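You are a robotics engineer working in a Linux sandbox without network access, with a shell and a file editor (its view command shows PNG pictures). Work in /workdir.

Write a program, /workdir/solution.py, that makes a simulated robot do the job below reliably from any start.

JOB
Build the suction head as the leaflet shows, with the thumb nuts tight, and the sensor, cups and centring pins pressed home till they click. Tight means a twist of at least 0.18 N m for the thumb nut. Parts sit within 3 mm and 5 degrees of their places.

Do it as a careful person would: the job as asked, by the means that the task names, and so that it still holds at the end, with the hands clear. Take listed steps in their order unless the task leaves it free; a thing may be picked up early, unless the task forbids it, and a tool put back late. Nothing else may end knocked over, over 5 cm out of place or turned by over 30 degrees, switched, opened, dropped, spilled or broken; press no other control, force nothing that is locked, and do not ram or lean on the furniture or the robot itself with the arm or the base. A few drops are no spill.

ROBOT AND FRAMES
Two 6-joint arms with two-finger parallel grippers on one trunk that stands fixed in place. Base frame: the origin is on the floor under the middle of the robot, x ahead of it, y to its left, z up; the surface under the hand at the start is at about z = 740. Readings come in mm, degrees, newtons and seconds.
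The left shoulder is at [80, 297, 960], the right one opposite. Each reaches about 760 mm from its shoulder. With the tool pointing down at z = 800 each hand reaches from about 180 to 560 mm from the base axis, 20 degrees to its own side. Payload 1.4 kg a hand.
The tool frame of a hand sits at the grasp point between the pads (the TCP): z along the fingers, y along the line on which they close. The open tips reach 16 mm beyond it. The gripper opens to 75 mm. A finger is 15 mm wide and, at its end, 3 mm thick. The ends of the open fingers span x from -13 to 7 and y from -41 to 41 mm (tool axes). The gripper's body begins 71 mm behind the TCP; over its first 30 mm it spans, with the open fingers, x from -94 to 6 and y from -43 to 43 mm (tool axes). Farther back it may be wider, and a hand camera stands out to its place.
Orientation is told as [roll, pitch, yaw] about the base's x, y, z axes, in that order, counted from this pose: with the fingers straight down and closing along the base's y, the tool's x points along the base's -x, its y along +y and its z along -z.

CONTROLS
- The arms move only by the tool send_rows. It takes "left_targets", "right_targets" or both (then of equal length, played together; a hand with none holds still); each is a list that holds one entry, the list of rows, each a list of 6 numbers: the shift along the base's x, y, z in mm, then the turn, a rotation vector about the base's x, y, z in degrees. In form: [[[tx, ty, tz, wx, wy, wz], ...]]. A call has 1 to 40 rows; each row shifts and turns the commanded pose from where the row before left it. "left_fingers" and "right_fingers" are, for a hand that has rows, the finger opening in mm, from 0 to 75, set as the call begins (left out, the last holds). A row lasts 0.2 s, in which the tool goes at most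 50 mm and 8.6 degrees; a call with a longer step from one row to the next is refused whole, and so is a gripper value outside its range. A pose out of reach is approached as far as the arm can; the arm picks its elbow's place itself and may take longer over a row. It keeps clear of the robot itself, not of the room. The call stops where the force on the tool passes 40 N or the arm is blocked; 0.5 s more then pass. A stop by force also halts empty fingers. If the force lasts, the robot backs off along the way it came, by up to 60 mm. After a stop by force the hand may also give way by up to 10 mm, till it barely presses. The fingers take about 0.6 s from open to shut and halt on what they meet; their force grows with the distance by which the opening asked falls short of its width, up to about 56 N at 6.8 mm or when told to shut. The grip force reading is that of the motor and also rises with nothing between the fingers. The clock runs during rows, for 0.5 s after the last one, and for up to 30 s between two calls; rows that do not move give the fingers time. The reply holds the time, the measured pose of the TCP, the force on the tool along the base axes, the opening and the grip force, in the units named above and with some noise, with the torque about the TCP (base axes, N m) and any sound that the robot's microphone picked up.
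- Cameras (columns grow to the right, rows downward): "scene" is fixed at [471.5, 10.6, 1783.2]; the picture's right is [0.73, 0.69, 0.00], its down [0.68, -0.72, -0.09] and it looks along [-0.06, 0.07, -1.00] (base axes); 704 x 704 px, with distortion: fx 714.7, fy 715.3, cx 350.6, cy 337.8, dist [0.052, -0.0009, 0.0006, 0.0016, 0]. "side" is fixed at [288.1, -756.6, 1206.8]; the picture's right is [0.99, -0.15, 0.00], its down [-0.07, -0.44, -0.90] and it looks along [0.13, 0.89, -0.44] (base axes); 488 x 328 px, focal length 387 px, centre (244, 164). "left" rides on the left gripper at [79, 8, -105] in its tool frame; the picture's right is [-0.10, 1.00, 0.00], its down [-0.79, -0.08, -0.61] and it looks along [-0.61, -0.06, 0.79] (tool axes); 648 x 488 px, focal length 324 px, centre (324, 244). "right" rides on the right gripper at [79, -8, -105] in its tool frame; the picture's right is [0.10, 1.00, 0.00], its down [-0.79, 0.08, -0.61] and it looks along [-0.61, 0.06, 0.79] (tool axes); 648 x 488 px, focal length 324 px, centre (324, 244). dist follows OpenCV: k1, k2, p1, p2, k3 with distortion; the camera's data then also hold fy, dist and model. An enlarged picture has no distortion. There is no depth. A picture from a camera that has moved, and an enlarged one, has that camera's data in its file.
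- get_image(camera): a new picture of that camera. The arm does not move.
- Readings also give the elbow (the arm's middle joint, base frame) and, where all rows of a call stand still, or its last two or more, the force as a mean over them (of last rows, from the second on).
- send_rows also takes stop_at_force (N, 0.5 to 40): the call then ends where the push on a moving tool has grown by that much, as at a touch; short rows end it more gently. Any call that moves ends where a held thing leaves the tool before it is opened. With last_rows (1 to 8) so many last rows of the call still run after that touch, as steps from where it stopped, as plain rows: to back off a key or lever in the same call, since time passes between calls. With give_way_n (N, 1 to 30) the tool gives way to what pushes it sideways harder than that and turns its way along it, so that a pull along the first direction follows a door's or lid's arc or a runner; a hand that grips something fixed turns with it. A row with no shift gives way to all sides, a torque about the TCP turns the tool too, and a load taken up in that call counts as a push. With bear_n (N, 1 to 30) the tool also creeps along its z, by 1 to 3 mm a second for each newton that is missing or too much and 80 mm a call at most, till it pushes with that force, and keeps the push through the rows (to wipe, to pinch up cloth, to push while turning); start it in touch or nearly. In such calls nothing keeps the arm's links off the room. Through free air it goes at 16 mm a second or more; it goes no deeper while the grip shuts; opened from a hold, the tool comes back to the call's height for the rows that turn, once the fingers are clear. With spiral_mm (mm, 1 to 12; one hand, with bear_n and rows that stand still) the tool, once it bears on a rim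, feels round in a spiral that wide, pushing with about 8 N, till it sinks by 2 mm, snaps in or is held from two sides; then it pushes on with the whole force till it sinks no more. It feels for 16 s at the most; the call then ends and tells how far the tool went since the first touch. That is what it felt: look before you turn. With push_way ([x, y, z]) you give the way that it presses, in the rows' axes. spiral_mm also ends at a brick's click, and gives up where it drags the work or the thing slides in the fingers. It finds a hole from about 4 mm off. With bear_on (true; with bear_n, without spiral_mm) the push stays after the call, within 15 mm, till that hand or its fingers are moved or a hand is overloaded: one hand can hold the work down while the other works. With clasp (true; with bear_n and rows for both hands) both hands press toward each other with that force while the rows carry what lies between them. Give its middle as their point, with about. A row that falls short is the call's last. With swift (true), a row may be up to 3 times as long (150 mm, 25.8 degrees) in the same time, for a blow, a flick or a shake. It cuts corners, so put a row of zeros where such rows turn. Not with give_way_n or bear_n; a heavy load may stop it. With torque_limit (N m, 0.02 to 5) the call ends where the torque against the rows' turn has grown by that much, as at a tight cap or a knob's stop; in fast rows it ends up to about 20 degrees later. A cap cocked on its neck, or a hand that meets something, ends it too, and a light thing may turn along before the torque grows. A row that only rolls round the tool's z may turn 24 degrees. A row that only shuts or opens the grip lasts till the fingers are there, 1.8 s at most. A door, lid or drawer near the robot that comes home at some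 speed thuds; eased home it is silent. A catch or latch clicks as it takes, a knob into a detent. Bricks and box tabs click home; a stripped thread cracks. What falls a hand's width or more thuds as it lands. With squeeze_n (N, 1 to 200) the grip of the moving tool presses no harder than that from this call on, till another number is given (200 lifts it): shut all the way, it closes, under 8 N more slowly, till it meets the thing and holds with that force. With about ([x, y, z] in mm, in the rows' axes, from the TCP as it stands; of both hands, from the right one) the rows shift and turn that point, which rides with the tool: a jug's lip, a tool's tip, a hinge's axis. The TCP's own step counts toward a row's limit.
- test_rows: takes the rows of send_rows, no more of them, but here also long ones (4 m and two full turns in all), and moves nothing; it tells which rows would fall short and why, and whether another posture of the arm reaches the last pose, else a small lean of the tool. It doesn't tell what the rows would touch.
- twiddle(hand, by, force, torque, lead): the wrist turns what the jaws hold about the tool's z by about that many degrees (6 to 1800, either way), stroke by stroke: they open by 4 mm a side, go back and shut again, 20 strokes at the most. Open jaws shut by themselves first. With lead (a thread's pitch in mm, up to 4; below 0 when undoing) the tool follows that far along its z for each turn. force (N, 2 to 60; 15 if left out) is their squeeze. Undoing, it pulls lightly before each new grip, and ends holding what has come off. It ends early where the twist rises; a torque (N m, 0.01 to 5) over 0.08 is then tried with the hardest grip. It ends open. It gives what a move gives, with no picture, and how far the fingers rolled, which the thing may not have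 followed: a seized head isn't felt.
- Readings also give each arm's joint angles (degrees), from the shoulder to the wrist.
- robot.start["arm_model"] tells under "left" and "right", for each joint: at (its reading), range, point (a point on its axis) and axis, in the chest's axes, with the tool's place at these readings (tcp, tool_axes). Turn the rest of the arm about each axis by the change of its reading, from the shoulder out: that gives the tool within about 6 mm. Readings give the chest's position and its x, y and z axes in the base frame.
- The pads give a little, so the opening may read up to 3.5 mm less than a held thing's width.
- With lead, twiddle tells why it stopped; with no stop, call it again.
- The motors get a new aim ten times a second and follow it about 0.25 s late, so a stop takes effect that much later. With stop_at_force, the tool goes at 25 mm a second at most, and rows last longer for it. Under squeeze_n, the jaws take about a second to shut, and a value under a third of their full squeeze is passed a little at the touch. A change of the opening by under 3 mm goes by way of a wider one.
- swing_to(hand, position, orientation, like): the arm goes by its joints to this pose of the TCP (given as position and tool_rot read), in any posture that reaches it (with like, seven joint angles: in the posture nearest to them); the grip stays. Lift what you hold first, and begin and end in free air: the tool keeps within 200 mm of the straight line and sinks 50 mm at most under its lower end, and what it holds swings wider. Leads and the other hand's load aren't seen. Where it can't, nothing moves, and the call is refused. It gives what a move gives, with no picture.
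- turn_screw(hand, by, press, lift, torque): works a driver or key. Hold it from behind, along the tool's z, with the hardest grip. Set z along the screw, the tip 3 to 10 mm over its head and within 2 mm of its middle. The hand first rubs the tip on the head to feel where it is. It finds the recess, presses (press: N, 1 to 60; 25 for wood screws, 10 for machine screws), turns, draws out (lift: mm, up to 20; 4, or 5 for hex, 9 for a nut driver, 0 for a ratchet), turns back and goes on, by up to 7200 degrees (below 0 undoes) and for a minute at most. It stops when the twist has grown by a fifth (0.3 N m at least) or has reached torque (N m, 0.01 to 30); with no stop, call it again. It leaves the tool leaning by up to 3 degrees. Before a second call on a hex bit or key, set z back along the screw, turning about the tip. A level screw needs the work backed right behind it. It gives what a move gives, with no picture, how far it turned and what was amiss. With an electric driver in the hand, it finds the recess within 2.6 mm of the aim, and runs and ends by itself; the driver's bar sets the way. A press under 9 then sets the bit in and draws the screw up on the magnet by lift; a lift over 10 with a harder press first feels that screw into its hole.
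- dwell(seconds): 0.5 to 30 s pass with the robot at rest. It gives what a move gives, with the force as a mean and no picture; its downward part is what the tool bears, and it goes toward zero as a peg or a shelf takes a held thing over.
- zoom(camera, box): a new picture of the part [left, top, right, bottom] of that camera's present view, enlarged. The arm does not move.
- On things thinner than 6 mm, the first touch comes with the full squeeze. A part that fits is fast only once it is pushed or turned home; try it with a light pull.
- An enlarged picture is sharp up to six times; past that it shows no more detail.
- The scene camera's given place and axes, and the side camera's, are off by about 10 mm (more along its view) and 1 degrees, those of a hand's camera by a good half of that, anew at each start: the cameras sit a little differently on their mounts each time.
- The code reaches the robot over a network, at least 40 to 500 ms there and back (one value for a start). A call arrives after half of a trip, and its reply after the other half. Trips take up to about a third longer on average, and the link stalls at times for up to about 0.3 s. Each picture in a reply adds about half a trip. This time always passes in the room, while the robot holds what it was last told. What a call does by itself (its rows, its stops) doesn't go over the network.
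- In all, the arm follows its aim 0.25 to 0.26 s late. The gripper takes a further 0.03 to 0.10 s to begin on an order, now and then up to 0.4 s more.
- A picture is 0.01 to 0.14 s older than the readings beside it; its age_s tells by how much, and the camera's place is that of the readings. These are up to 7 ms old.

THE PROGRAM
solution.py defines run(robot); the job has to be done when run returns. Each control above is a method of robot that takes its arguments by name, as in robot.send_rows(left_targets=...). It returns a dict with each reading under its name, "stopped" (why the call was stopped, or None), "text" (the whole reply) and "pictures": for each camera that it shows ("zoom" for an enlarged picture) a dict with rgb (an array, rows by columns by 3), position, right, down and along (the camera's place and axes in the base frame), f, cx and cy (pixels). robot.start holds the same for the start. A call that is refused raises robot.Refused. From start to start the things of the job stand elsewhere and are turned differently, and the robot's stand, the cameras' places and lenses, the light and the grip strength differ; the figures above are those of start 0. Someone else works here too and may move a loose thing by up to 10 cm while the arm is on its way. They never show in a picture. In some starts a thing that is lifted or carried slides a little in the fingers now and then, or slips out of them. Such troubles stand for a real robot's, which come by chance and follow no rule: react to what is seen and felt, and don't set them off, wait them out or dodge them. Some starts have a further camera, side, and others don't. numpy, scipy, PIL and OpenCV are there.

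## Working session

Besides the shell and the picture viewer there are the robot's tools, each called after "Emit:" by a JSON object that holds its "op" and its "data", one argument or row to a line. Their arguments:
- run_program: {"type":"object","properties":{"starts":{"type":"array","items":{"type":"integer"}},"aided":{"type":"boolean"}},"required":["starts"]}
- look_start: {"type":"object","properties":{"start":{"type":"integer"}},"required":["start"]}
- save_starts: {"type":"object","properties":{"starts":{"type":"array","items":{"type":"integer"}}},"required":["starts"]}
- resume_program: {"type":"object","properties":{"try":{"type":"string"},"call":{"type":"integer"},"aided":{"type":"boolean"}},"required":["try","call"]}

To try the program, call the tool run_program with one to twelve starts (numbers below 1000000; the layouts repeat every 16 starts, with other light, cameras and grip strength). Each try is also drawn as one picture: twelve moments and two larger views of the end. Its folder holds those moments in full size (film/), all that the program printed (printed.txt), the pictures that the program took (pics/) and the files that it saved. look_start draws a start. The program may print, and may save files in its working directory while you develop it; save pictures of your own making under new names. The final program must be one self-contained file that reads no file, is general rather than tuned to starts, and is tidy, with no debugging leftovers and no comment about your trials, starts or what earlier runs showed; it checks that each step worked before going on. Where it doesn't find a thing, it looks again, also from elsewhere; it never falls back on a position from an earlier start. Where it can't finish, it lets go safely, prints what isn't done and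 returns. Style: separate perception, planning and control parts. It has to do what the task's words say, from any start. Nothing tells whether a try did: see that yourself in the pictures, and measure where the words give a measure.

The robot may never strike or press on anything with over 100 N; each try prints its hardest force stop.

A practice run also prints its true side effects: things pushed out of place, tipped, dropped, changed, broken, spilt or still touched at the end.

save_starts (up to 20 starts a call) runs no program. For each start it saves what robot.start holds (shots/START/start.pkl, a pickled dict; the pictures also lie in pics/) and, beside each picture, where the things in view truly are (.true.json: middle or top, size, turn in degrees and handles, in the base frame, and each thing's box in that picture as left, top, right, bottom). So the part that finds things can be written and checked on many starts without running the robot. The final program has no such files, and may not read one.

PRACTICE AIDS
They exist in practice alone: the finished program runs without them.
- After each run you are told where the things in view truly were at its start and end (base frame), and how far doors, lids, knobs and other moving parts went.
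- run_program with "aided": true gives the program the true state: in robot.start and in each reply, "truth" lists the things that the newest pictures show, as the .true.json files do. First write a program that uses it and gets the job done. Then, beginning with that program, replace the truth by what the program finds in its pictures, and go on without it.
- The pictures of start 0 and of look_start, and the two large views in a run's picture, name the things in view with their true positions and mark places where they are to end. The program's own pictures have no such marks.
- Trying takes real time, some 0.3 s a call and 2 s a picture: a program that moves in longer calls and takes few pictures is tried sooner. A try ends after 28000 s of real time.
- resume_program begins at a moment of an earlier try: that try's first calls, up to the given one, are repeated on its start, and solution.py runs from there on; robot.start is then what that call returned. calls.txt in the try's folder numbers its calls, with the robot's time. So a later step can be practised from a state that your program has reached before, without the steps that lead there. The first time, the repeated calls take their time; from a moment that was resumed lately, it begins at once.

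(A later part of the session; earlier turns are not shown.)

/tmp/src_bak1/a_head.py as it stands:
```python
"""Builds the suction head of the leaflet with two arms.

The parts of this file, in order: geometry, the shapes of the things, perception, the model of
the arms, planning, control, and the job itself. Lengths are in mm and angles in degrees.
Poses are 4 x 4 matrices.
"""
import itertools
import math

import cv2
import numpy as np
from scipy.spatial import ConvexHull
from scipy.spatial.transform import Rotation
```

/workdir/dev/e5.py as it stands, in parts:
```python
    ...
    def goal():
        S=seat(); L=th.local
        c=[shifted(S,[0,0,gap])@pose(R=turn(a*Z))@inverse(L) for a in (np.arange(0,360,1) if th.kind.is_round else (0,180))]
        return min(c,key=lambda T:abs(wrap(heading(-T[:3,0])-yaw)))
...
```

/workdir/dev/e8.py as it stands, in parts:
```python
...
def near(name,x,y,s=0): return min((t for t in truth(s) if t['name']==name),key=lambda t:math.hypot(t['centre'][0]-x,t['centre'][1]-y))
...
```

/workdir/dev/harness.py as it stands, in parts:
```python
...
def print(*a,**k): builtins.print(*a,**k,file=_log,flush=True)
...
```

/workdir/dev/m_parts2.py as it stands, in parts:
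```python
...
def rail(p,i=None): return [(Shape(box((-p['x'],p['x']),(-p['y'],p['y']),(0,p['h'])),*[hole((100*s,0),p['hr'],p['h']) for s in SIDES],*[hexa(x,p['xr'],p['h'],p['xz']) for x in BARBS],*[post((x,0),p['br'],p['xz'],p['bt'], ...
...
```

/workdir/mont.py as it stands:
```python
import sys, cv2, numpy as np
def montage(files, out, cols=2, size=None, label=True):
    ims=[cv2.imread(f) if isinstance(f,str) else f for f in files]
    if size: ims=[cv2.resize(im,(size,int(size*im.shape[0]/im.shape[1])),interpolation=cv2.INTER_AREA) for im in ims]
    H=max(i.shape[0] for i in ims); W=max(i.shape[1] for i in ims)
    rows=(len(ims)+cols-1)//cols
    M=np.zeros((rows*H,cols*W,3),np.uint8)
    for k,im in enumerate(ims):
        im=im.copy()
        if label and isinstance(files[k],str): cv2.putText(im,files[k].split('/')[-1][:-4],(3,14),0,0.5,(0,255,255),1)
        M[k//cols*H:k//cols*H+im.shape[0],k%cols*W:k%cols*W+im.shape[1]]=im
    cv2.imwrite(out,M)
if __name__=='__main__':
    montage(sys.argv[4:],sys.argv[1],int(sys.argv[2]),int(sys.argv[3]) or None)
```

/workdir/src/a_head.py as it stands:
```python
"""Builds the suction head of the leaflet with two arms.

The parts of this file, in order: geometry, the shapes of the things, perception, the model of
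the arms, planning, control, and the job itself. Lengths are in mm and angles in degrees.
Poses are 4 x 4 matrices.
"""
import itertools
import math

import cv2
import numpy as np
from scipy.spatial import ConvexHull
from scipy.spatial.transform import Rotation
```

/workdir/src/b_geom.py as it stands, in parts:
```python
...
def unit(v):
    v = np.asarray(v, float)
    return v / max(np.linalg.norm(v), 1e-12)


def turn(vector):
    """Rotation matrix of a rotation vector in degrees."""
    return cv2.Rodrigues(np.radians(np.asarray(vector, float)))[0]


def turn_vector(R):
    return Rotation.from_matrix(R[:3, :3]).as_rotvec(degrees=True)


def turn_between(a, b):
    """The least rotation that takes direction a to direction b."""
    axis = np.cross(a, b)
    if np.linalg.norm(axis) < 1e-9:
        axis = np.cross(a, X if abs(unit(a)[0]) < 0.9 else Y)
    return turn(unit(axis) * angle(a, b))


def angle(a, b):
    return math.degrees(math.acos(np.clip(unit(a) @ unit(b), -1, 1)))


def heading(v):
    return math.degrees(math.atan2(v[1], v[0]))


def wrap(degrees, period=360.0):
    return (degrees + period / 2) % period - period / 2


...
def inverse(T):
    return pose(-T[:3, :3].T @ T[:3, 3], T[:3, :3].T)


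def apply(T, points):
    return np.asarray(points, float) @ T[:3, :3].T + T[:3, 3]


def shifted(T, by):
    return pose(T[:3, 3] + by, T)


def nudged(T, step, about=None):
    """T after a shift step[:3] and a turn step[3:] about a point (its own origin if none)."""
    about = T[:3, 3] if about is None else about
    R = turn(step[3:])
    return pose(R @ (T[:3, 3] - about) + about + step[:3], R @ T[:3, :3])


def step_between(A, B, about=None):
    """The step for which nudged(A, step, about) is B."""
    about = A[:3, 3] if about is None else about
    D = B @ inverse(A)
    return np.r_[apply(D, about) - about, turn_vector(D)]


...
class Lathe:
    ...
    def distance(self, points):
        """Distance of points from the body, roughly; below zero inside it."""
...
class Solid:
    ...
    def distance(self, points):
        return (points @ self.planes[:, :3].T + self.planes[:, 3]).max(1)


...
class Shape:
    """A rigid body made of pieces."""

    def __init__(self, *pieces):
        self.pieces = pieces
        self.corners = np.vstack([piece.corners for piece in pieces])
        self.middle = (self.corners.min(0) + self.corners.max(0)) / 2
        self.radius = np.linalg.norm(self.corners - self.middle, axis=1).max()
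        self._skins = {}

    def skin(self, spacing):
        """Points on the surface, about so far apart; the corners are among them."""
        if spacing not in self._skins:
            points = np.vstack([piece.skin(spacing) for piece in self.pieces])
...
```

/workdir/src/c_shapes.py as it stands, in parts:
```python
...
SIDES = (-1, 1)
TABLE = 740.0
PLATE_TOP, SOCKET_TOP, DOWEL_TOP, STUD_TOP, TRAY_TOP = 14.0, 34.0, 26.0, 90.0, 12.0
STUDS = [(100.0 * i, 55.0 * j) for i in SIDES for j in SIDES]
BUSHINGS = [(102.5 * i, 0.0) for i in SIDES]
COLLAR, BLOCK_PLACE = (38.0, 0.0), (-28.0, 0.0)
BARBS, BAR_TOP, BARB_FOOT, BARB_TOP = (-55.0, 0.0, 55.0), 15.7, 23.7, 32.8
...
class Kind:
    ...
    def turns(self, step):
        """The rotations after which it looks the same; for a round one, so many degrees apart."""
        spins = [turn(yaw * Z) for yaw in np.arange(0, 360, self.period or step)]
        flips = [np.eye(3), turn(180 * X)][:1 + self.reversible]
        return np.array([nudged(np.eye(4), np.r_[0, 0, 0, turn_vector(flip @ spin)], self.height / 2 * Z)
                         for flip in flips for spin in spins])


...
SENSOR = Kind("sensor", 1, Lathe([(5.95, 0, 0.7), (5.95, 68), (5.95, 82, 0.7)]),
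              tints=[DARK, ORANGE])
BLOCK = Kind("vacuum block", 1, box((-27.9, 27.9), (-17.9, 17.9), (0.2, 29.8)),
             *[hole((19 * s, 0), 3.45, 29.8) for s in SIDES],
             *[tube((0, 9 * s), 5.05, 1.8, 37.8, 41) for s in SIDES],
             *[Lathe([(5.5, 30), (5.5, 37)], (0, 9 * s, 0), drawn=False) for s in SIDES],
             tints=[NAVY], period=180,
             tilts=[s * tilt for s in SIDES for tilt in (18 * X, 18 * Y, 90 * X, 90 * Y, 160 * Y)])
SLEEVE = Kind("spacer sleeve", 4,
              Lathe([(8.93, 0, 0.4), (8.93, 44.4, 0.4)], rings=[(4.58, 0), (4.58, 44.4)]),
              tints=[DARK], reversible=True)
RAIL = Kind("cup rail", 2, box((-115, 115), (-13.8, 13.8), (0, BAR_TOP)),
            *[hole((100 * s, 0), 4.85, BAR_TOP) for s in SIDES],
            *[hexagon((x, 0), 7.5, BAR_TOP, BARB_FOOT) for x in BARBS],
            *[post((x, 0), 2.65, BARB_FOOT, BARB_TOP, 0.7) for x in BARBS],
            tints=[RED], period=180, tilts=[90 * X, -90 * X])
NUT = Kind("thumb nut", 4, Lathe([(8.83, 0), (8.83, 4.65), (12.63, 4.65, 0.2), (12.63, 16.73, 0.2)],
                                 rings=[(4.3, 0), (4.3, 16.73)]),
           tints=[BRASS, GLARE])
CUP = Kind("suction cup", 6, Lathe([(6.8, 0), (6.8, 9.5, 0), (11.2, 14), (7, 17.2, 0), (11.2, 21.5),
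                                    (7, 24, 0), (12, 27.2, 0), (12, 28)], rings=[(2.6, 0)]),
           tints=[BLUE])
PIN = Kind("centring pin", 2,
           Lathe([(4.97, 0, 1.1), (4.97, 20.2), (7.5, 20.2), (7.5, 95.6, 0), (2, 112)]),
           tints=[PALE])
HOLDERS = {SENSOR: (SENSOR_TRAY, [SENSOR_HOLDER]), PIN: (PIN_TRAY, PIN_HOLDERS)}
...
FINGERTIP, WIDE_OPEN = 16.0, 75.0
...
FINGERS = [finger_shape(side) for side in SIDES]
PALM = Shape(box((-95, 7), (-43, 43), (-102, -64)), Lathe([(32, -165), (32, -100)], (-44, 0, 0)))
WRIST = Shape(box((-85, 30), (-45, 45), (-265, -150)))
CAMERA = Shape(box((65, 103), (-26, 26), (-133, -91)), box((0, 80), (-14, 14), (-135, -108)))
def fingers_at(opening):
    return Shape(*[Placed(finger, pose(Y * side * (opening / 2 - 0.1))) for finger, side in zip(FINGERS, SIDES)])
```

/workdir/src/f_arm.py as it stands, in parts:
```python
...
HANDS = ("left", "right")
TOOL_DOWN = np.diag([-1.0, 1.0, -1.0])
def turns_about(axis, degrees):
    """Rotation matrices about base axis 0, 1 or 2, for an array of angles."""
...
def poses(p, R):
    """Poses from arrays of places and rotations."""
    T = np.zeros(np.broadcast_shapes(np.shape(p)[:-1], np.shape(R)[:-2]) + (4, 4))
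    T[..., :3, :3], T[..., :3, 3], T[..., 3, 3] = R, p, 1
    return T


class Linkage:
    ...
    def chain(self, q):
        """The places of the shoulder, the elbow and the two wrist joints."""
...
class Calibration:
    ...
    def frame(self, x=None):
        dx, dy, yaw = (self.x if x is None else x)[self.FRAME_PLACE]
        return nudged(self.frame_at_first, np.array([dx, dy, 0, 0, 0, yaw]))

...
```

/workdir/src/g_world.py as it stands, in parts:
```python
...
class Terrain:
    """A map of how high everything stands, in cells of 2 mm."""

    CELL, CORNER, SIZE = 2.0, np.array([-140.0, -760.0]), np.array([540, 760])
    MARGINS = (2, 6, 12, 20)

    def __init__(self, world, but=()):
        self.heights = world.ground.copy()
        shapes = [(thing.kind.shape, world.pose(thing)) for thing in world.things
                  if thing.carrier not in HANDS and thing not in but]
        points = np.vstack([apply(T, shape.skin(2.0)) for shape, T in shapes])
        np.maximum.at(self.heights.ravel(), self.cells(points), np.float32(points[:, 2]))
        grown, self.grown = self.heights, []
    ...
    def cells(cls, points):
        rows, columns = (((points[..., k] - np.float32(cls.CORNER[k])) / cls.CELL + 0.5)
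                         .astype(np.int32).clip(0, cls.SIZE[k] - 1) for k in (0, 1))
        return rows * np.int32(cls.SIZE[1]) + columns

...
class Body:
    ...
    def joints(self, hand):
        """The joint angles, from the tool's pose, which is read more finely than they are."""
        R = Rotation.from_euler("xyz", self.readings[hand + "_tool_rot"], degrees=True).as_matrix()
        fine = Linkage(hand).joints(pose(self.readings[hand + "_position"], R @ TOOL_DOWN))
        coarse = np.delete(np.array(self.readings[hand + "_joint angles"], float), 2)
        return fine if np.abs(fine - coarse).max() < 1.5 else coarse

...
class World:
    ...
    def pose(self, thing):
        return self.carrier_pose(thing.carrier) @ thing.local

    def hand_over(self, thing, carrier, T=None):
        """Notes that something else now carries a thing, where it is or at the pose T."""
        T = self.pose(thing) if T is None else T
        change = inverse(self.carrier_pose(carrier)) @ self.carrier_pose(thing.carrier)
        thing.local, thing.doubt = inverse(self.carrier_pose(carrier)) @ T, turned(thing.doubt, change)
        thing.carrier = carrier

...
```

```bash
cd /workdir && cat > src/k_plan.py <<'E'
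# ======================================================================================
# Planning: the seats and the grips
# ======================================================================================

class Seat:
    """The place of one part on the frame or on a rail.

    mouth is the height at which the part's underside meets its mate, and points are where on that
    underside it does so. A part with a snap is pressed till it clicks.
    """

    def __init__(self, kind, base, place, mouth, points=((0, 0, 0),), snap=False):
        self.kind, self.base, self.snap, self.part = kind, base, snap, None
        self.local, self.depth, self.points = pose(place), mouth - place[2], np.array(points, float)


def leaflet_steps(frame):
    """The seats in the leaflet's order; those of one step may be filled in any order."""
    rail_foot = PLATE_TOP + 45
    rails = [Seat(RAIL, frame, (0, 55 * s, rail_foot), STUD_TOP, [(-100, 0, 0), (100, 0, 0)]) for s in SIDES]
    yield [Seat(BLOCK, frame, (*BLOCK_PLACE, PLATE_TOP), DOWEL_TOP, [(-19, 0, 0), (19, 0, 0)]),
           Seat(SENSOR, frame, (*COLLAR, PLATE_TOP), SOCKET_TOP, snap=True)]
    yield [Seat(SLEEVE, frame, (*place, PLATE_TOP), STUD_TOP) for place in STUDS]
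    yield rails
    yield [Seat(NUT, frame, (*place, rail_foot + BAR_TOP), STUD_TOP) for place in STUDS]
    yield [Seat(CUP, rail.part, (x, 0, BARB_FOOT), BARB_TOP, snap=True) for rail in rails for x in BARBS]
    yield [Seat(PIN, frame, (*place, PLATE_TOP), SOCKET_TOP, snap=True) for place in BUSHINGS]


def alike(kind, T, near):
    """Of the poses in which a part looks as at T, the one that is turned least from another pose."""
    axes = [0, 2] if kind.period else [2]
    T = max(T @ kind.turns(360), key=lambda each: (each[:3, axes] * near[:3, axes]).sum())
    return T if kind.period else pose(T[:3, 3], turn_between(near[:3, 2], T[:3, 2]) @ near[:3, :3])


def leaning(yaw, lean):
    """The tool's rotation when it faces that way and its fingers lean forward by so much."""
    return turn(yaw * Z) @ turn(-lean * Y) @ TOOL_DOWN


def pinches(width, section, heights, leans=range(-180, 180, 15), yaw=0, depths=(6, 12), cost=0.0):
    """Grips across an upright section (low, high) of a part: the tool's pose, the width and the cost."""
    line = np.outer(np.arange(*section, 0.5), Z)
    for height, lean, depth in itertools.product(heights, leans, depths):
        tool = pose(height * Z, leaning(yaw, lean)) @ pose((1, 0, -depth))
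        x, _, z = apply(inverse(tool), line).T
        touch = 0.5 * ((z > -10) & (z < FINGERTIP) & (x < 6.3) & (x > -6.1 - 0.85 * (FINGERTIP - z))).sum()
        if touch > 6:
            yield tool, width, cost + 0.05 * max(0, 14 - touch) + 0.02 * (depth - 6) + (wrap(lean, 180) / 120) ** 2


def hexagon_pinches(leans):
    """Grips along a rail, on its middle hexagon, with the lowest corner of the pads at its foot."""
    for lean in leans:
        R = leaning(90, lean)
        corner = np.array([6.3 * np.sign(lean), 0, FINGERTIP])
        aside = 2 * np.sign(lean) * unit(R[:, 0] * (1, 1, 0))
        yield pose((BAR_TOP + 1) * Z + aside - R @ corner, R), 13.0, (lean / 120) ** 2


class Grips:
    """Ways to hold a kind: the tool's poses in its frame, the widths, and what speaks against each."""

    def __init__(self, kind, *lists):
        self.kind = kind
        self.tools, self.widths, self.costs = (np.array(each) for each in zip(*itertools.chain(*lists)))

    def clear_of_palm(self):
        skin = self.kind.shape.skin(10.0)
        clear = [HAND_BODY.distance(apply(inverse(tool), skin)).min() > 6 for tool in self.tools]
        self.tools, self.widths, self.costs = self.tools[clear], self.widths[clear], self.costs[clear]
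        return self


HAND_BODY = Shape(*PALM.pieces, *CAMERA.pieces, *WRIST.pieces)
GRIPS = {grips.kind: grips.clear_of_palm() for grips in (
    Grips(SENSOR, pinches(12, (2, 80), (15, 42, 66))),
    Grips(PIN, pinches(15, (21, 95), (32, 58, 84))),
    Grips(SLEEVE, pinches(18, (1, 44), (22, 35), range(-90, 91, 15))),
    Grips(NUT, pinches(25, (4.7, 16.7), (11, 14), depths=(9, 13))),
    Grips(CUP, pinches(24, (12, 28), (17, 22), depths=(8, 13))),
    Grips(BLOCK, pinches(36, (0, 30), (15, 22), depths=(6,)),
          pinches(56, (0, 30), (15, 22), yaw=90, depths=(6,), cost=0.3)),
    Grips(RAIL, hexagon_pinches((-30, -15, 0, 15, 30, 38, 44, 48)),
          pinches(28, (0, 16), (10,), range(-30, 46, 15), depths=(10,), cost=0.3)))}
FINGER_POINTS = [Shape(*finger.pieces[:2]).skin(6.0) for finger in FINGERS]
BODY_POINTS = np.vstack([WRIST.skin(30.0)] + [shape.skin(16.0) for shape in (
    PALM, CAMERA, *[Shape(finger.pieces[2]) for finger in FINGERS])])


def hand_points(opening):
    """Points on the fingers and on the rest of a hand, in its tool frame."""
    fingers = np.vstack([points + side * opening / 2 * Y for points, side in zip(FINGER_POINTS, SIDES)])
    knuckles = [(x, side * (opening / 2 + 24), z) for side in SIDES
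                for x, z in ((7, -46), (-15, -46), (-40, -46), (-64, -46), (-80, -50), (-95, -54))]
    return fingers, np.vstack([BODY_POINTS, knuckles])


def other_hand(hand):
    return HANDS[1 - HANDS.index(hand)]


# ======================================================================================
# Planning: poses of the tools, and the ways between them
# ======================================================================================

PARKED = np.array([-75.0, 0, 105, 70, 90, 0])


class Option:
    """For each grip, the best pose of one tool at some place, its cost and the fingers' opening there."""

    def __init__(self, tools, costs, openings):
        best = np.arange(len(costs)), costs.argmin(1)
        self.tools, self.costs, self.openings = tools[best], costs[best], openings[best]


class Planner:
    """Weighs poses of the tools and finds clear ways between them."""

    WIDE_GAP, NARROW_GAP, CLEARANCE = 7.0, 3.5, 14.0

    def __init__(self, world):
        self.world, self.calibration = world, world.calibration
        self.failures = []

    def avoid(self, hand, tool):
        """Notes that something went wrong with the tool at this pose."""
        self.failures.append((hand, tool))

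    def strain(self, hand, tools):
        """How awkward these poses are for the arm; infinite where it can't take them."""
        q = self.calibration.joints(hand, tools)
        slack = self.calibration.links[hand].slack(q)
        strain = (0.6 * ((15 - slack).clip(0) / 12) ** 2 + ((62 - q[..., 2]).clip(0) / 20) ** 2
                  + ((np.abs(q[..., 4] - 90) - 30).clip(0) / 50) ** 2 + 0.2 * (q[..., 5] / 118) ** 2)
        for other, tool in self.failures:
            apart = np.linalg.norm(tools[..., :3, 3] - tool[:3, 3], axis=-1) / 30
            askew = np.linalg.norm(tools[..., :3, :3] - tool[:3, :3], axis=(-1, -2)) / 0.6
            strain += (other == hand) * 1.2 * np.exp(-apart ** 2 - askew ** 2)
        return np.where(slack > 2.5, strain, np.inf)

    @staticmethod
    def crowding(terrain, tools, widths):
        """How near a hand at these poses comes to other things, and the best opening for each."""
        costs, openings = np.full(len(tools), np.inf), np.minimum(widths + 2 * Planner.WIDE_GAP, WIDE_OPEN)
        for width, (gap, extra) in itertools.product(np.unique(widths),
                                                     ((Planner.WIDE_GAP, 0), (Planner.NARROW_GAP, 0.4))):
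            these = np.flatnonzero((widths == width) & (costs > extra))
            if len(these):
                fingers, body = (terrain.gaps(tools[these], points) for points in hand_points(width + 2 * gap))
                cost = (extra + 0.5 * (1.5 - fingers[0]).clip(0) + 0.2 * (1.5 - fingers[1]).clip(0, 10)
                        + 0.05 * (1.5 - fingers[2]).clip(0, 10) + 0.015 * (1.5 - fingers[3]).clip(0, 10)
                        + 0.3 * (6 - body[2]).clip(0, 12) + 0.04 * (12 - body[3]).clip(0, 15)
                        + 0.01 * (16 - body[4]).clip(0, 20))
                better = (fingers[0] > -2) & (body[1] > 1) & (cost < costs[these])
                costs[these[better]], openings[these[better]] = cost[better], width + 2 * gap
        return costs, openings

    def weigh(self, hand, tools, widths, terrain, rise=0.0):
        """The costs and openings of tool poses, given by grip, from which the tool must rise so far."""
        costs, openings = np.full(tools.shape[:2], np.inf), widths[:, None] + np.zeros(tools.shape[:2])
        fair = (tools[..., 2, 2] < -0.2) & (np.abs(tools[..., 2, 1]) < 0.55)
        costs[fair] = self.strain(hand, tools[fair]) + 2 * tools[fair][:, 2, 1] ** 2
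        if rise:
            costs[fair] = np.maximum(costs[fair], self.strain(hand, pose(rise * Z) @ tools[fair]))
        fair = np.isfinite(costs)
        crowding, openings[fair] = self.crowding(terrain, tools[fair], openings[fair])
        costs[fair] += crowding
        return costs, openings

    def at_places(self, hand, places, grips, terrain, rise=0.0, step=15):
        """How a hand can hold a part that has one of these poses."""
        tools = (np.array(places)[:, None] @ grips.kind.turns(step)).reshape(-1, 4, 4) @ grips.tools[:, None]
        return Option(tools, *self.weigh(hand, tools, grips.widths, terrain, rise))

    def at_part(self, hand, part, terrain):
        T = self.world.pose(part)
        if not part.kind.period:
            T = T @ pose(R=turn(heading(T[2, :2]) * Z))
        socketed = part.carrier == "frame" or (part.kind in HOLDERS and T[2, 2] > 0.9)
        return self.at_places(hand, [T], GRIPS[part.kind], terrain, 25.0 * socketed)

    def at_seat(self, hand, seat, grips, terrain, step=15):
        """How a hand can set a part on a seat. With a nut it must have room to turn clockwise."""
        tools = self.world.pose(seat.base) @ seat.local @ seat.kind.turns(step) @ grips.tools[:, None]
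        costs, openings = self.weigh(hand, tools, grips.widths, terrain, seat.depth + 15)
        if seat.kind is NUT:
            ahead = np.array([np.roll(costs, k, 1) for k in range(180 // step)])
            costs = np.maximum(ahead[:1 + 60 // step].max(0), 0.6 * ahead.clip(0, 3).mean(0))
        return Option(tools, costs, openings)

    def stroke(self, hand, nut, drop):
        """The best way to turn a nut that is to go so much lower: the tool's first pose and the angle."""
        step, grips = 10, Grips(NUT, pinches(25, (4.7, 16.7), (11.5,), range(-10, 61, 10), depths=(9,)))
        T = pose(self.world.pose(nut)[:3, 3])
        tools, terrain = T @ NUT.turns(step) @ grips.tools[:, None], Terrain(self.world, [nut])
        costs = np.maximum(*[self.weigh(hand, pose(-down * Z) @ tools, grips.widths, terrain)[0] for down in (0, drop)])
        worst = np.maximum.accumulate([np.roll(costs, k, 1) for k in range(220 // step)])
        merit = np.log(np.arange(len(worst)) + 1e-3)[:, None, None] - 0.4 * (worst + grips.costs[:, None])
        steps, grip, first = np.unravel_index(merit.argmax(), merit.shape)
        return (tools[grip, first], steps * step) if np.isfinite(merit.max()) and steps > 2 else (None, 0)

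    def viewpoint(self, hand, point, height, askew=0.0):
        """A tool pose about so high over a point from which the camera sees it; None if there is none.

        The tool is turned from the arm's line by about askew.
        """
        facing = heading(point - self.calibration.links[hand].shoulder)
        yaws, leans = np.mgrid[-105:106:15, -15:61:15].reshape(2, -1)
        tools = np.array([pose(point, leaning(facing + yaw, lean))
                          @ pose((0.1 * height, 0, -height / math.cos(math.radians(lean))))
                          for yaw, lean in zip(yaws, leans)])
        costs = self.weigh(hand, tools[None], np.array([WIDE_OPEN - 14]), Terrain(self.world))[0][0]
        costs += ((yaws - askew) / 50) ** 2 + (leans / 60) ** 2
        return tools[costs.argmin()] if np.isfinite(costs.min()) else None

    def above(self, hand, q, height):
        """The joints with the tool so much higher. If it can't rise straight, the whole arm swings up."""
        links, tool = self.calibration.links[hand], self.calibration.tool(hand, q)
        for part in (1, 0.75, 0.5, 0.25, 0):
            raised = self.calibration.joints(hand, shifted(tool, part * height * Z)) if part else q.copy()
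            if not part or (links.slack(raised) > 2 and raised[2] > min(40, q[2] - 3)):
                raised[1] -= math.degrees((1 - part) * height / np.linalg.norm((tool[:3, 3] - links.shoulder)[:2]))
                return raised

    def path(self, hand, start, goal, opening):
        """Joint sets that lead up from start, over all things, and down to goal."""
        terrain, load = Terrain(self.world), self.world.load(hand)
        points = np.vstack([*hand_points(opening)] + ([apply(load.local, load.kind.shape.skin(8.0))] if load else []))

        def clearest(ways):
            gaps = []
            for way in ways:
                gaps.append(terrain.gaps(self.calibration.tool(hand, np.atleast_2d(way)), points)[-1].min())
                if gaps[-1] > self.CLEARANCE:
                    return way
            return ways[int(np.argmax(np.array(gaps) - 0.5 * np.arange(len(gaps))))]

        first, last = (clearest([self.above(hand, q, height) for height in (0, 15, 30, 50, 75, 100, 130)])
                       for q in (start, goal))
        share = np.linspace(0, 1, int(np.abs(last - first).max() / 1.5) + 6)[:, None]
        arch = np.sqrt(np.sin(math.pi * share).clip(0)) * np.eye(6)[1]
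        cruise = clearest([first + share * (last - first) - lift * arch for lift in (0, 2, 4, 7, 11, 16, 22)])
        return np.vstack([self.line(hand, start, first), cruise[1:], self.line(hand, last, goal)])

    def line(self, hand, start, goal):
        """Joint sets of a straight move of the tool, as far as the arm can make one."""
        A, B = self.calibration.tool(hand, np.array([start, goal]))
        step = step_between(A, B)
        count = int(max(np.linalg.norm(step[:3]) / 5, np.linalg.norm(step[3:]) / 2)) + 1
        way = self.calibration.joints(hand, np.array([nudged(A, step * (k + 1) / count) for k in range(count)]))
        return way if self.calibration.links[hand].slack(way).min() > 0 else np.linspace(start, goal, count + 1)[1:]
E
cat > src/l_route.py <<'E'
# ======================================================================================
# Planning: the route of each part from where it lies to its seat
# ======================================================================================

class Leg:
    """One move on a part's route: a hand goes to a pose and there does an action.

    The actions are "take", "seat", "set down" and "hand over"; the last goes on with the leg `then`.
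    cost counts the rest of the route too.
    """

    def __init__(self, cost, action=None, hand=None, tool=None, opening=None, width=None, then=None):
        self.cost, self.action, self.hand, self.tool = cost, action, hand, tool
        self.opening, self.width, self.then = opening, width, then


def cheapest(legs):
    return min(legs, key=lambda leg: leg.cost, default=Leg(np.inf))


class Route:
    """The ways for one part to one seat, directly or with a change of grip."""

    DETOUR = 2.5

    def __init__(self, planner, part, seat):
        self.planner, self.world, self.part, self.seat = planner, planner.world, part, seat
        self.grips, self.terrain = GRIPS[part.kind], Terrain(planner.world, [part])
        self.seating = {hand: planner.at_seat(hand, seat, self.grips, self.terrain).costs + self.grips.costs
                        for hand in HANDS}
        self.least_detour = self.DETOUR + min(costs.min() for costs in self.seating.values())
        self._rests = None

    def first_leg(self, hand_at=None):
        """How to take the part. hand_at is (hand, tool) if a hand is already near it."""
        legs, detours = [], []
        for hand in HANDS:
            option = self.planner.at_part(hand, self.part, self.terrain, hand_at)
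            for k in np.flatnonzero(np.isfinite(option.costs)):
                take = "take", hand, option.tools[k], option.openings[k], self.grips.widths[k]
                legs.append(Leg(option.costs[k] + self.seating[hand][k], *take))
                detours.append((Leg(option.costs[k] + self.grips.costs[k], *take), k))
        best = cheapest(legs)
        for leg, k in sorted(detours, key=lambda each: each[0].cost)[:16]:
            if leg.cost + self.least_detour + 0.5 < best.cost:
                leg.cost += self._detour(leg.hand, self.grips.tools[k], leg.width).cost
                best = cheapest([best, leg])
        return best

    def next_leg(self, hand, width):
        """How to go on with the part as the hand now holds it."""
        grip = inverse(self.part.local)
        option = self.planner.at_seat(hand, self.seat, Grips(self.part.kind, [(grip, width, 0)]), self.terrain, 5)
        direct = Leg(option.costs[0], "seat", hand, option.tools[0], option.openings[0], width)
        return direct if direct.cost < self.least_detour + 1 else cheapest([direct, self._detour(hand, grip, width)])

    def _detour(self, hand, grip, width):
        rest = self._set_down(hand, grip, width)
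        return rest if rest.cost < self.least_detour + 1.5 else cheapest([rest, self._hand_over(hand, grip, width)])

    def _set_down(self, hand, grip, width):
        """Stands the part on the table at a spot from which it goes to its seat directly."""
        kind, legs = self.part.kind, []
        if self._rests is None:
            self._rests = [(spot, min((self.planner.at_places(each, [spot], self.grips, self.terrain).costs
                                       + self.seating[each]).min() for each in HANDS))
                           for spot in (free_spots(self.world, self.terrain, kind) if kind not in HOLDERS else ())]
        for spot, onward in sorted(self._rests, key=lambda rest: rest[1]):
            if self.DETOUR + onward < cheapest(legs).cost:
                option = self.planner.at_places(hand, [spot], Grips(kind, [(grip, width, 0)]), self.terrain)
                legs.append(Leg(self.DETOUR + option.costs[0] + onward, "set down", hand, option.tools[0],
                                option.openings[0], width))
        return cheapest(legs)

    def _hand_over(self, hand, grip, width):
        """Holds the part out to the other hand, which then takes it to its seat directly."""
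        taker, legs, checks = other_hand(hand), [], 0
        giver_shape = Shape(HAND_BODY, fingers_at(width))
        meetings, strains = meeting_poses(self.planner, hand)
        takes = inverse(grip) @ self.part.kind.turns(30) @ self.grips.tools[:, None]
        costs = self.DETOUR + 0.5 + self.seating[taker][:, None] + 0.8 * (1 + takes[..., 2, 2])
        costs[takes[..., 2, 2] > 0.2] = np.inf
        for k, spin in zip(*np.unravel_index(np.argsort(costs, axis=None), costs.shape)):
            if costs[k, spin] + 0.5 >= cheapest(legs).cost or checks > 150:
                break
            checks, take, opening = checks + 1, takes[k, spin], self.grips.widths[k] + 2 * Planner.WIDE_GAP
            shut = apply(take, hand_points(self.grips.widths[k])[0])
            if giver_shape.distance(shut).min() < 3:
                continue
            fingers, body = (np.vstack([apply(take, points - back * Z) for back in (0, 20)])
                             for points in hand_points(opening))
            if giver_shape.distance(fingers).min() < 3 or giver_shape.distance(body).min() < 20:
                continue
            both = strains + np.maximum(*[self.planner.strain(taker, meetings @ take @ pose(-back * Z))
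                                          for back in (0, 60)])
            then = Leg(0, "take", taker, take, opening, self.grips.widths[k])
            legs.append(Leg(costs[k, spin] + both.min(), "hand over", hand, meetings[both.argmin()],
                            width + 2 * Planner.WIDE_GAP, width, then))
        return cheapest(legs)


def meeting_poses(planner, hand):
    """Poses in which a hand can hold a part out to the other one, and their strains."""
    inward = planner.calibration.links[hand].mirror
    yaws, leans, rolls = np.mgrid[0:91:15, 15:106:15, -180:180:20].reshape(3, -1)
    R = turns_about(2, inward * yaws) @ turns_about(1, -leans) @ turns_about(2, rolls) @ TOOL_DOWN
    tools = np.vstack([poses(np.array([x, 0, 990.0]), R) for x in (380, 480)])
    strains = np.maximum(planner.strain(hand, tools), planner.strain(hand, tools @ pose(-50 * Z)))
    return tools[np.isfinite(strains)], strains[np.isfinite(strains)]


def free_spots(world, terrain, kind, count=6):
    """Poses in which a part can stand on the bare table, far from other things and from each other."""
    bare = np.uint8(world.table_top & (terrain.heights < TABLE + 1))
    room = (cv2.distanceTransform(bare, cv2.DIST_L2, 3) * Terrain.CELL).ravel()
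    x, y, yaw = np.mgrid[230:620:20, -440:441:20, 0:180:30 if kind.period else 180].reshape(3, -1)
    spots = poses(np.c_[x, y, TABLE + 0 * x], turns_about(2, yaw))
    outline = kind.shape.skin(12.0)
    around = room[Terrain.cells(outline @ spots[:, :3, :3].transpose(0, 2, 1) + spots[:, None, :3, 3])].min(1)
    merit = np.where(around > 14, around.clip(0, 45) - 0.06 * np.abs(y) - 0.06 * np.abs(x - 380), -np.inf)
    for _ in range(count * (1 + bool(kind.period))):
        best = merit.argmax()
        if np.isfinite(merit[best]):
            yield spots[best]
        merit[(np.hypot(x - x[best], y - y[best]) < 110) & (np.abs(wrap(yaw - yaw[best], 180)) < 45)] = -np.inf


def next_route(planner, seats):
    """The route to begin with, and its first leg; None if no part is there or can be reached.

    Parts are shared out among the seats, and the hardest pair goes first, since each part that
    is mounted is in the way of later ones. A part that is hemmed in by its like waits for them.
    """
    world = planner.world
    parts = [thing for thing in world.things
             if thing.carrier == "table" and any(thing.kind is seat.kind for seat in seats)]
    terrain, costs = Terrain(world, parts), np.full((len(seats), len(parts)), 999.0)
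    taking = [np.array([planner.at_part(hand, part, terrain).costs for hand in HANDS]) for part in parts]
    for i, seat in enumerate(seats):
        grips = GRIPS[seat.kind]
        seating = np.array([planner.at_seat(hand, seat, grips, terrain).costs for hand in HANDS]) + grips.costs
        for j, part in enumerate(parts):
            if part.kind is seat.kind:
                costs[i, j] = min(99, (taking[j] + np.minimum(seating, Route.DETOUR + 1 + seating.min())).min())
    pairs = sorted(zip(*linear_sum_assignment(costs)), key=lambda pair: -(costs[pair] % 99))
    found = []
    for i, j in (pair for pair in pairs if costs[pair] < 999):
        route = Route(planner, parts[j], seats[i])
        leg = route.first_leg()
        alone = planner.at_part(leg.hand, parts[j], route.terrain).costs.min() if leg.hand else np.inf
        found.append((alone - taking[j][HANDS.index(leg.hand)].min() if leg.hand else np.inf, route, leg))
        if found[-1][0] < 0.4:
            break
    hindrance, route, leg = min(found, key=lambda each: each[0], default=(np.inf, None, None))
    return (route, leg) if np.isfinite(hindrance) else (None, None)
E
python3 - <<'E'
def sub(f,a,b,n=1):
    s=open(f).read(); assert s.count(a)>=1,(f,a); assert n==0 or s.count(a)==n,(f,a,s.count(a)); open(f,'w').write(s.replace(a,b))
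sub('/workdir/src/a_head.py','from scipy.spatial import','from scipy.optimize import linear_sum_assignment\nfrom scipy.spatial import')
sub('/workdir/src/g_world.py','MARGINS = (2, 6, 12, 20)','MARGINS = (0, 2, 6, 12, 20)')
f='/workdir/src/k_plan.py'
sub(f,'''    def at_part(self, hand, part, terrain):
        T = self.world.pose(part)
        if not part.kind.period:
            T = T @ pose(R=turn(heading(T[2, :2]) * Z))
        socketed = part.carrier == "frame" or (part.kind in HOLDERS and T[2, 2] > 0.9)
        return self.at_places(hand, [T], GRIPS[part.kind], terrain, 25.0 * socketed)
''','''    def at_part(self, hand, part, terrain, hand_at=None):
        """How a hand can take a part. hand_at is a hand and a tool pose to keep near to, if any."""
        T, grips = self.world.pose(part), GRIPS[part.kind]
        if not part.kind.period:
            T = T @ pose(R=turn(heading(T[2, :2]) * Z))
        socketed = part.carrier == "frame" or (part.kind in HOLDERS and T[2, 2] > 0.9)
        tools = T @ part.kind.turns(15) @ grips.tools[:, None]
        costs, openings = self.weigh(hand, tools, grips.widths, terrain, 25.0 * socketed)
        if hand_at:
            askew = np.linalg.norm(tools[..., :3, :3] - hand_at[1][:3, :3], axis=(-1, -2))
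            costs += 0.4 * askew.clip(0, 1.5) if hand == hand_at[0] else 1.0
        return Option(tools, costs, openings)
''')
sub(f,'''    def at_places(self, hand, places, grips, terrain, rise=0.0, step=15):
        """How a hand can hold a part that has one of these poses."""
        tools = (np.array(places)[:, None] @ grips.kind.turns(step)).reshape(-1, 4, 4) @ grips.tools[:, None]
        return Option(tools, *self.weigh(hand, tools, grips.widths, terrain, rise))
''','''    def at_spot(self, hand, spot, grips, terrain):
        """How a hand can hold a part that stands at this pose."""
        tools = spot @ grips.kind.turns(15) @ grips.tools[:, None]
        return Option(tools, *self.weigh(hand, tools, grips.widths, terrain))
''')
f='/workdir/src/l_route.py'
sub(f,'at_places(each, [spot],','at_spot(each, spot,')
sub(f,'at_places(hand, [spot],','at_spot(hand, spot,')
f='/workdir/src/c_shapes.py'
sub(f,'''        spins = [turn(yaw * Z) for yaw in np.arange(0, 360, self.period or step)]
        flips = [np.eye(3), turn(180 * X)][:1 + self.reversible]
        return np.array([nudged(np.eye(4), np.r_[0, 0, 0, turn_vector(flip @ spin)], self.height / 2 * Z)
                         for flip in flips for spin in spins])
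''','''        spins = [pose(R=turn(yaw * Z)) for yaw in np.arange(0, 360, self.period or step)]
        flips = [np.eye(4), pose(self.height * Z, turn(180 * X))][:1 + self.reversible]
        return np.array([flip @ spin for flip in flips for spin in spins])
''')
sub('/workdir/src/b_geom.py','''    """A rigid body made of pieces."""

''','''    """A rigid body made of pieces."""

    drawn = True

''')
E
cd dev && cat > t_pl3.py <<'E'
from t_pl import *
for s in map(int,sys.argv[1:]):
    W=world(s); P=Planner(W); t=time.time(); out=[]
    for seats in leaflet_steps(W.frame):
        todo=list(seats)
        while todo:
            route,leg=next_route(P,todo)
            if route is None:
                x=todo[0]; p=next(p for p in W.things if p.kind is x.kind and p.carrier=='table'); out.append('%s:NONE%s'%(x.kind.name.split()[-1][:2],p.local[:2,3].round()))
            else:
                x,p=route.seat,route.part; W.hand_over(p,'table'); p.local=inverse(leg.tool)@p.local; p.carrier=leg.hand; n=route.next_leg(leg.hand,leg.width)
                out.append('%s:%s%.1f%s'%(x.kind.name.split()[-1][:2],leg.hand[0],leg.cost,'' if n.action=='seat' else '('+str(n.action)+')'))
            p.carrier='frame'; p.local=x.base.local@x.local; x.part=p; todo.remove(x)
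            if x.kind is NUT and route: out[-1]+='/%d'%P.stroke(leg.hand,p,0)[1]
    print(s%16,'%.0fs'%(time.time()-t),' '.join(out),flush=True)
E
(python3 t_pl3.py 17 19 20 21 22 23 > /tmp/o1 2>&1 & python3 t_pl3.py 24 27 28 29 30 31 > /tmp/o2 2>&1; wait); cat /tmp/o1 /tmp/o2 | cut -c1-400
```

```text
1 29s bl:r3.1(set down) se:r0.0 sl:l0.4 sl:l0.3 sl:l0.1 sl:l0.1 ra:l1.5 ra:l0.7 nu:l1.7/100 nu:l0.4/210 nu:l0.4/210 nu:l0.2/210 cu:r0.4 cu:r0.1 cu:l0.1 cu:r0.1 cu:r0.1 cu:r0.1 pi:l0.1 pi:l0.0
3 26s bl:r0.2 se:r0.0 sl:l0.4 sl:r0.4 sl:l0.5 sl:l0.2 ra:r1.5 ra:r0.3 nu:l1.5/110 nu:l0.9/140 nu:l0.4/210 nu:r0.2/210 cu:r0.6 cu:r0.2 cu:r0.1 cu:r0.1 cu:r0.0 cu:r0.1 pi:l0.1 pi:l0.0
4 33s bl:l0.6 se:r0.1 sl:l4.5(hand over) sl:l1.4 sl:l0.2 sl:l0.2 ra:l0.3 ra:l0.2 nu:l1.2/210 nu:l0.4/200 nu:l0.3/210 nu:l0.2/210 cu:l0.3 cu:l0.3 cu:r0.2 cu:l0.1 cu:r0.1 cu:l0.1 pi:l0.0 pi:l0.0
5 31s bl:r0.2 se:r0.1 sl:l9.7(hand over) sl:l0.4 sl:l0.3 sl:l0.3 ra:l0.7 ra:l0.0 nu:r0.9/140 nu:l0.7/210 nu:l0.2/210 nu:l0.2/210 cu:r0.5 cu:r0.2 cu:r0.2 cu:r0.1 cu:l0.1 cu:r0.1 pi:l0.1 pi:l0.0
6 24s se:r0.1 bl:NONE[ 703. -233.] sl:l0.6 sl:l0.9 sl:r0.3 sl:l0.3 ra:r0.1 ra:NONE[652. -65.] nu:l2.6/210 nu:r1.4/90 nu:l1.3/100 nu:r1.1/210 cu:l0.3 cu:r0.2 cu:r0.2 cu:r0.1 cu:r0.1 cu:r0.1 pi:l0.1 pi:l0.1
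7 30s bl:r0.6 se:r0.1 sl:l1.4 sl:l0.7 sl:r0.3 sl:l0.2 ra:r0.1 ra:NONE[679. -88.] nu:l6.7(set down)/0 nu:l6.2/210 nu:l2.8/70 nu:r0.2/210 cu:r4.3(hand over) cu:r0.7 cu:r0.6 cu:r0.4 cu:r0.1 cu:r0.1 pi:r0.3 pi:l0.1
8 31s bl:r0.3 se:r0.0 sl:l0.3 sl:l0.3 sl:r0.3 sl:l0.1 ra:r4.5 ra:r0.5 nu:l5.0/210 nu:r0.8/210 nu:l0.4/200 nu:l0.2/210 cu:r0.1 cu:l0.1 cu:r0.1 cu:r0.1 cu:r0.1 cu:r0.1 pi:l0.1 pi:l0.0
11 31s bl:r0.8 se:r0.1 sl:l4.8(hand over) sl:l0.3 sl:l0.2 sl:l0.2 ra:l0.1 ra:NONE[632.  15.] nu:l9.2(hand over)/130 nu:l0.9/120 nu:l0.2/210 nu:NONE[471. 164.] cu:r0.6 cu:r0.1 cu:l0.3 cu:r0.1 cu:r0.1 cu:r0.1 pi:l0.1 pi:l0.0
12 29s bl:r0.3 se:r0.0 sl:l0.2 sl:l0.2 sl:l0.1 sl:NONE[428. 242.] ra:l1.7 ra:l0.8 nu:l1.0/100 nu:l0.4/210 nu:l0.4/210 nu:l0.3/210 cu:r0.1 cu:l0.1 cu:l0.1 cu:r0.1 cu:r0.1 cu:r0.1 pi:l0.1 pi:l0.0
13 28s se:r0.1 bl:r1.4 sl:l0.6 sl:l0.3 sl:l0.2 sl:NONE[680.  -5.] ra:l0.1 ra:NONE[621.  72.] nu:l5.1/100 nu:l1.6/210 nu:l0.5/200 nu:l0.2/210 cu:r0.9 cu:l0.2 cu:r0.1 cu:l0.1 cu:r0.1 cu:l0.1 pi:l0.1 pi:l0.0
14 26s bl:r2.2 se:r0.1 sl:l0.3 sl:l0.3 sl:l0.2 sl:l0.2 ra:l0.2 ra:NONE[605.  87.] nu:l1.7/100 nu:l1.3/210 nu:l0.4/210 nu:l0.2/210 cu:r0.8 cu:r0.3 cu:l0.3 cu:r0.2 cu:r0.1 cu:l0.1 pi:l0.1 pi:l0.0
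15 33s bl:r0.5 se:r0.0 sl:l0.3 sl:l0.2 sl:l0.2 sl:l0.1 ra:l0.5 ra:l0.0 nu:l0.9/150 nu:l0.6/210 nu:l0.5/210 nu:l0.5/210 cu:linf cu:r0.2 cu:r0.1 cu:r0.1 cu:r0.1 cu:r0.1 pi:l0.0 pi:l0.0
```

```bash
cd /workdir && python3 mont.py v/a.png 3 660 v/sv22.png v/sv23.png v/sv27.png v/sv28.png v/sv29.png v/sv30.png
```

```text
(no output)
```

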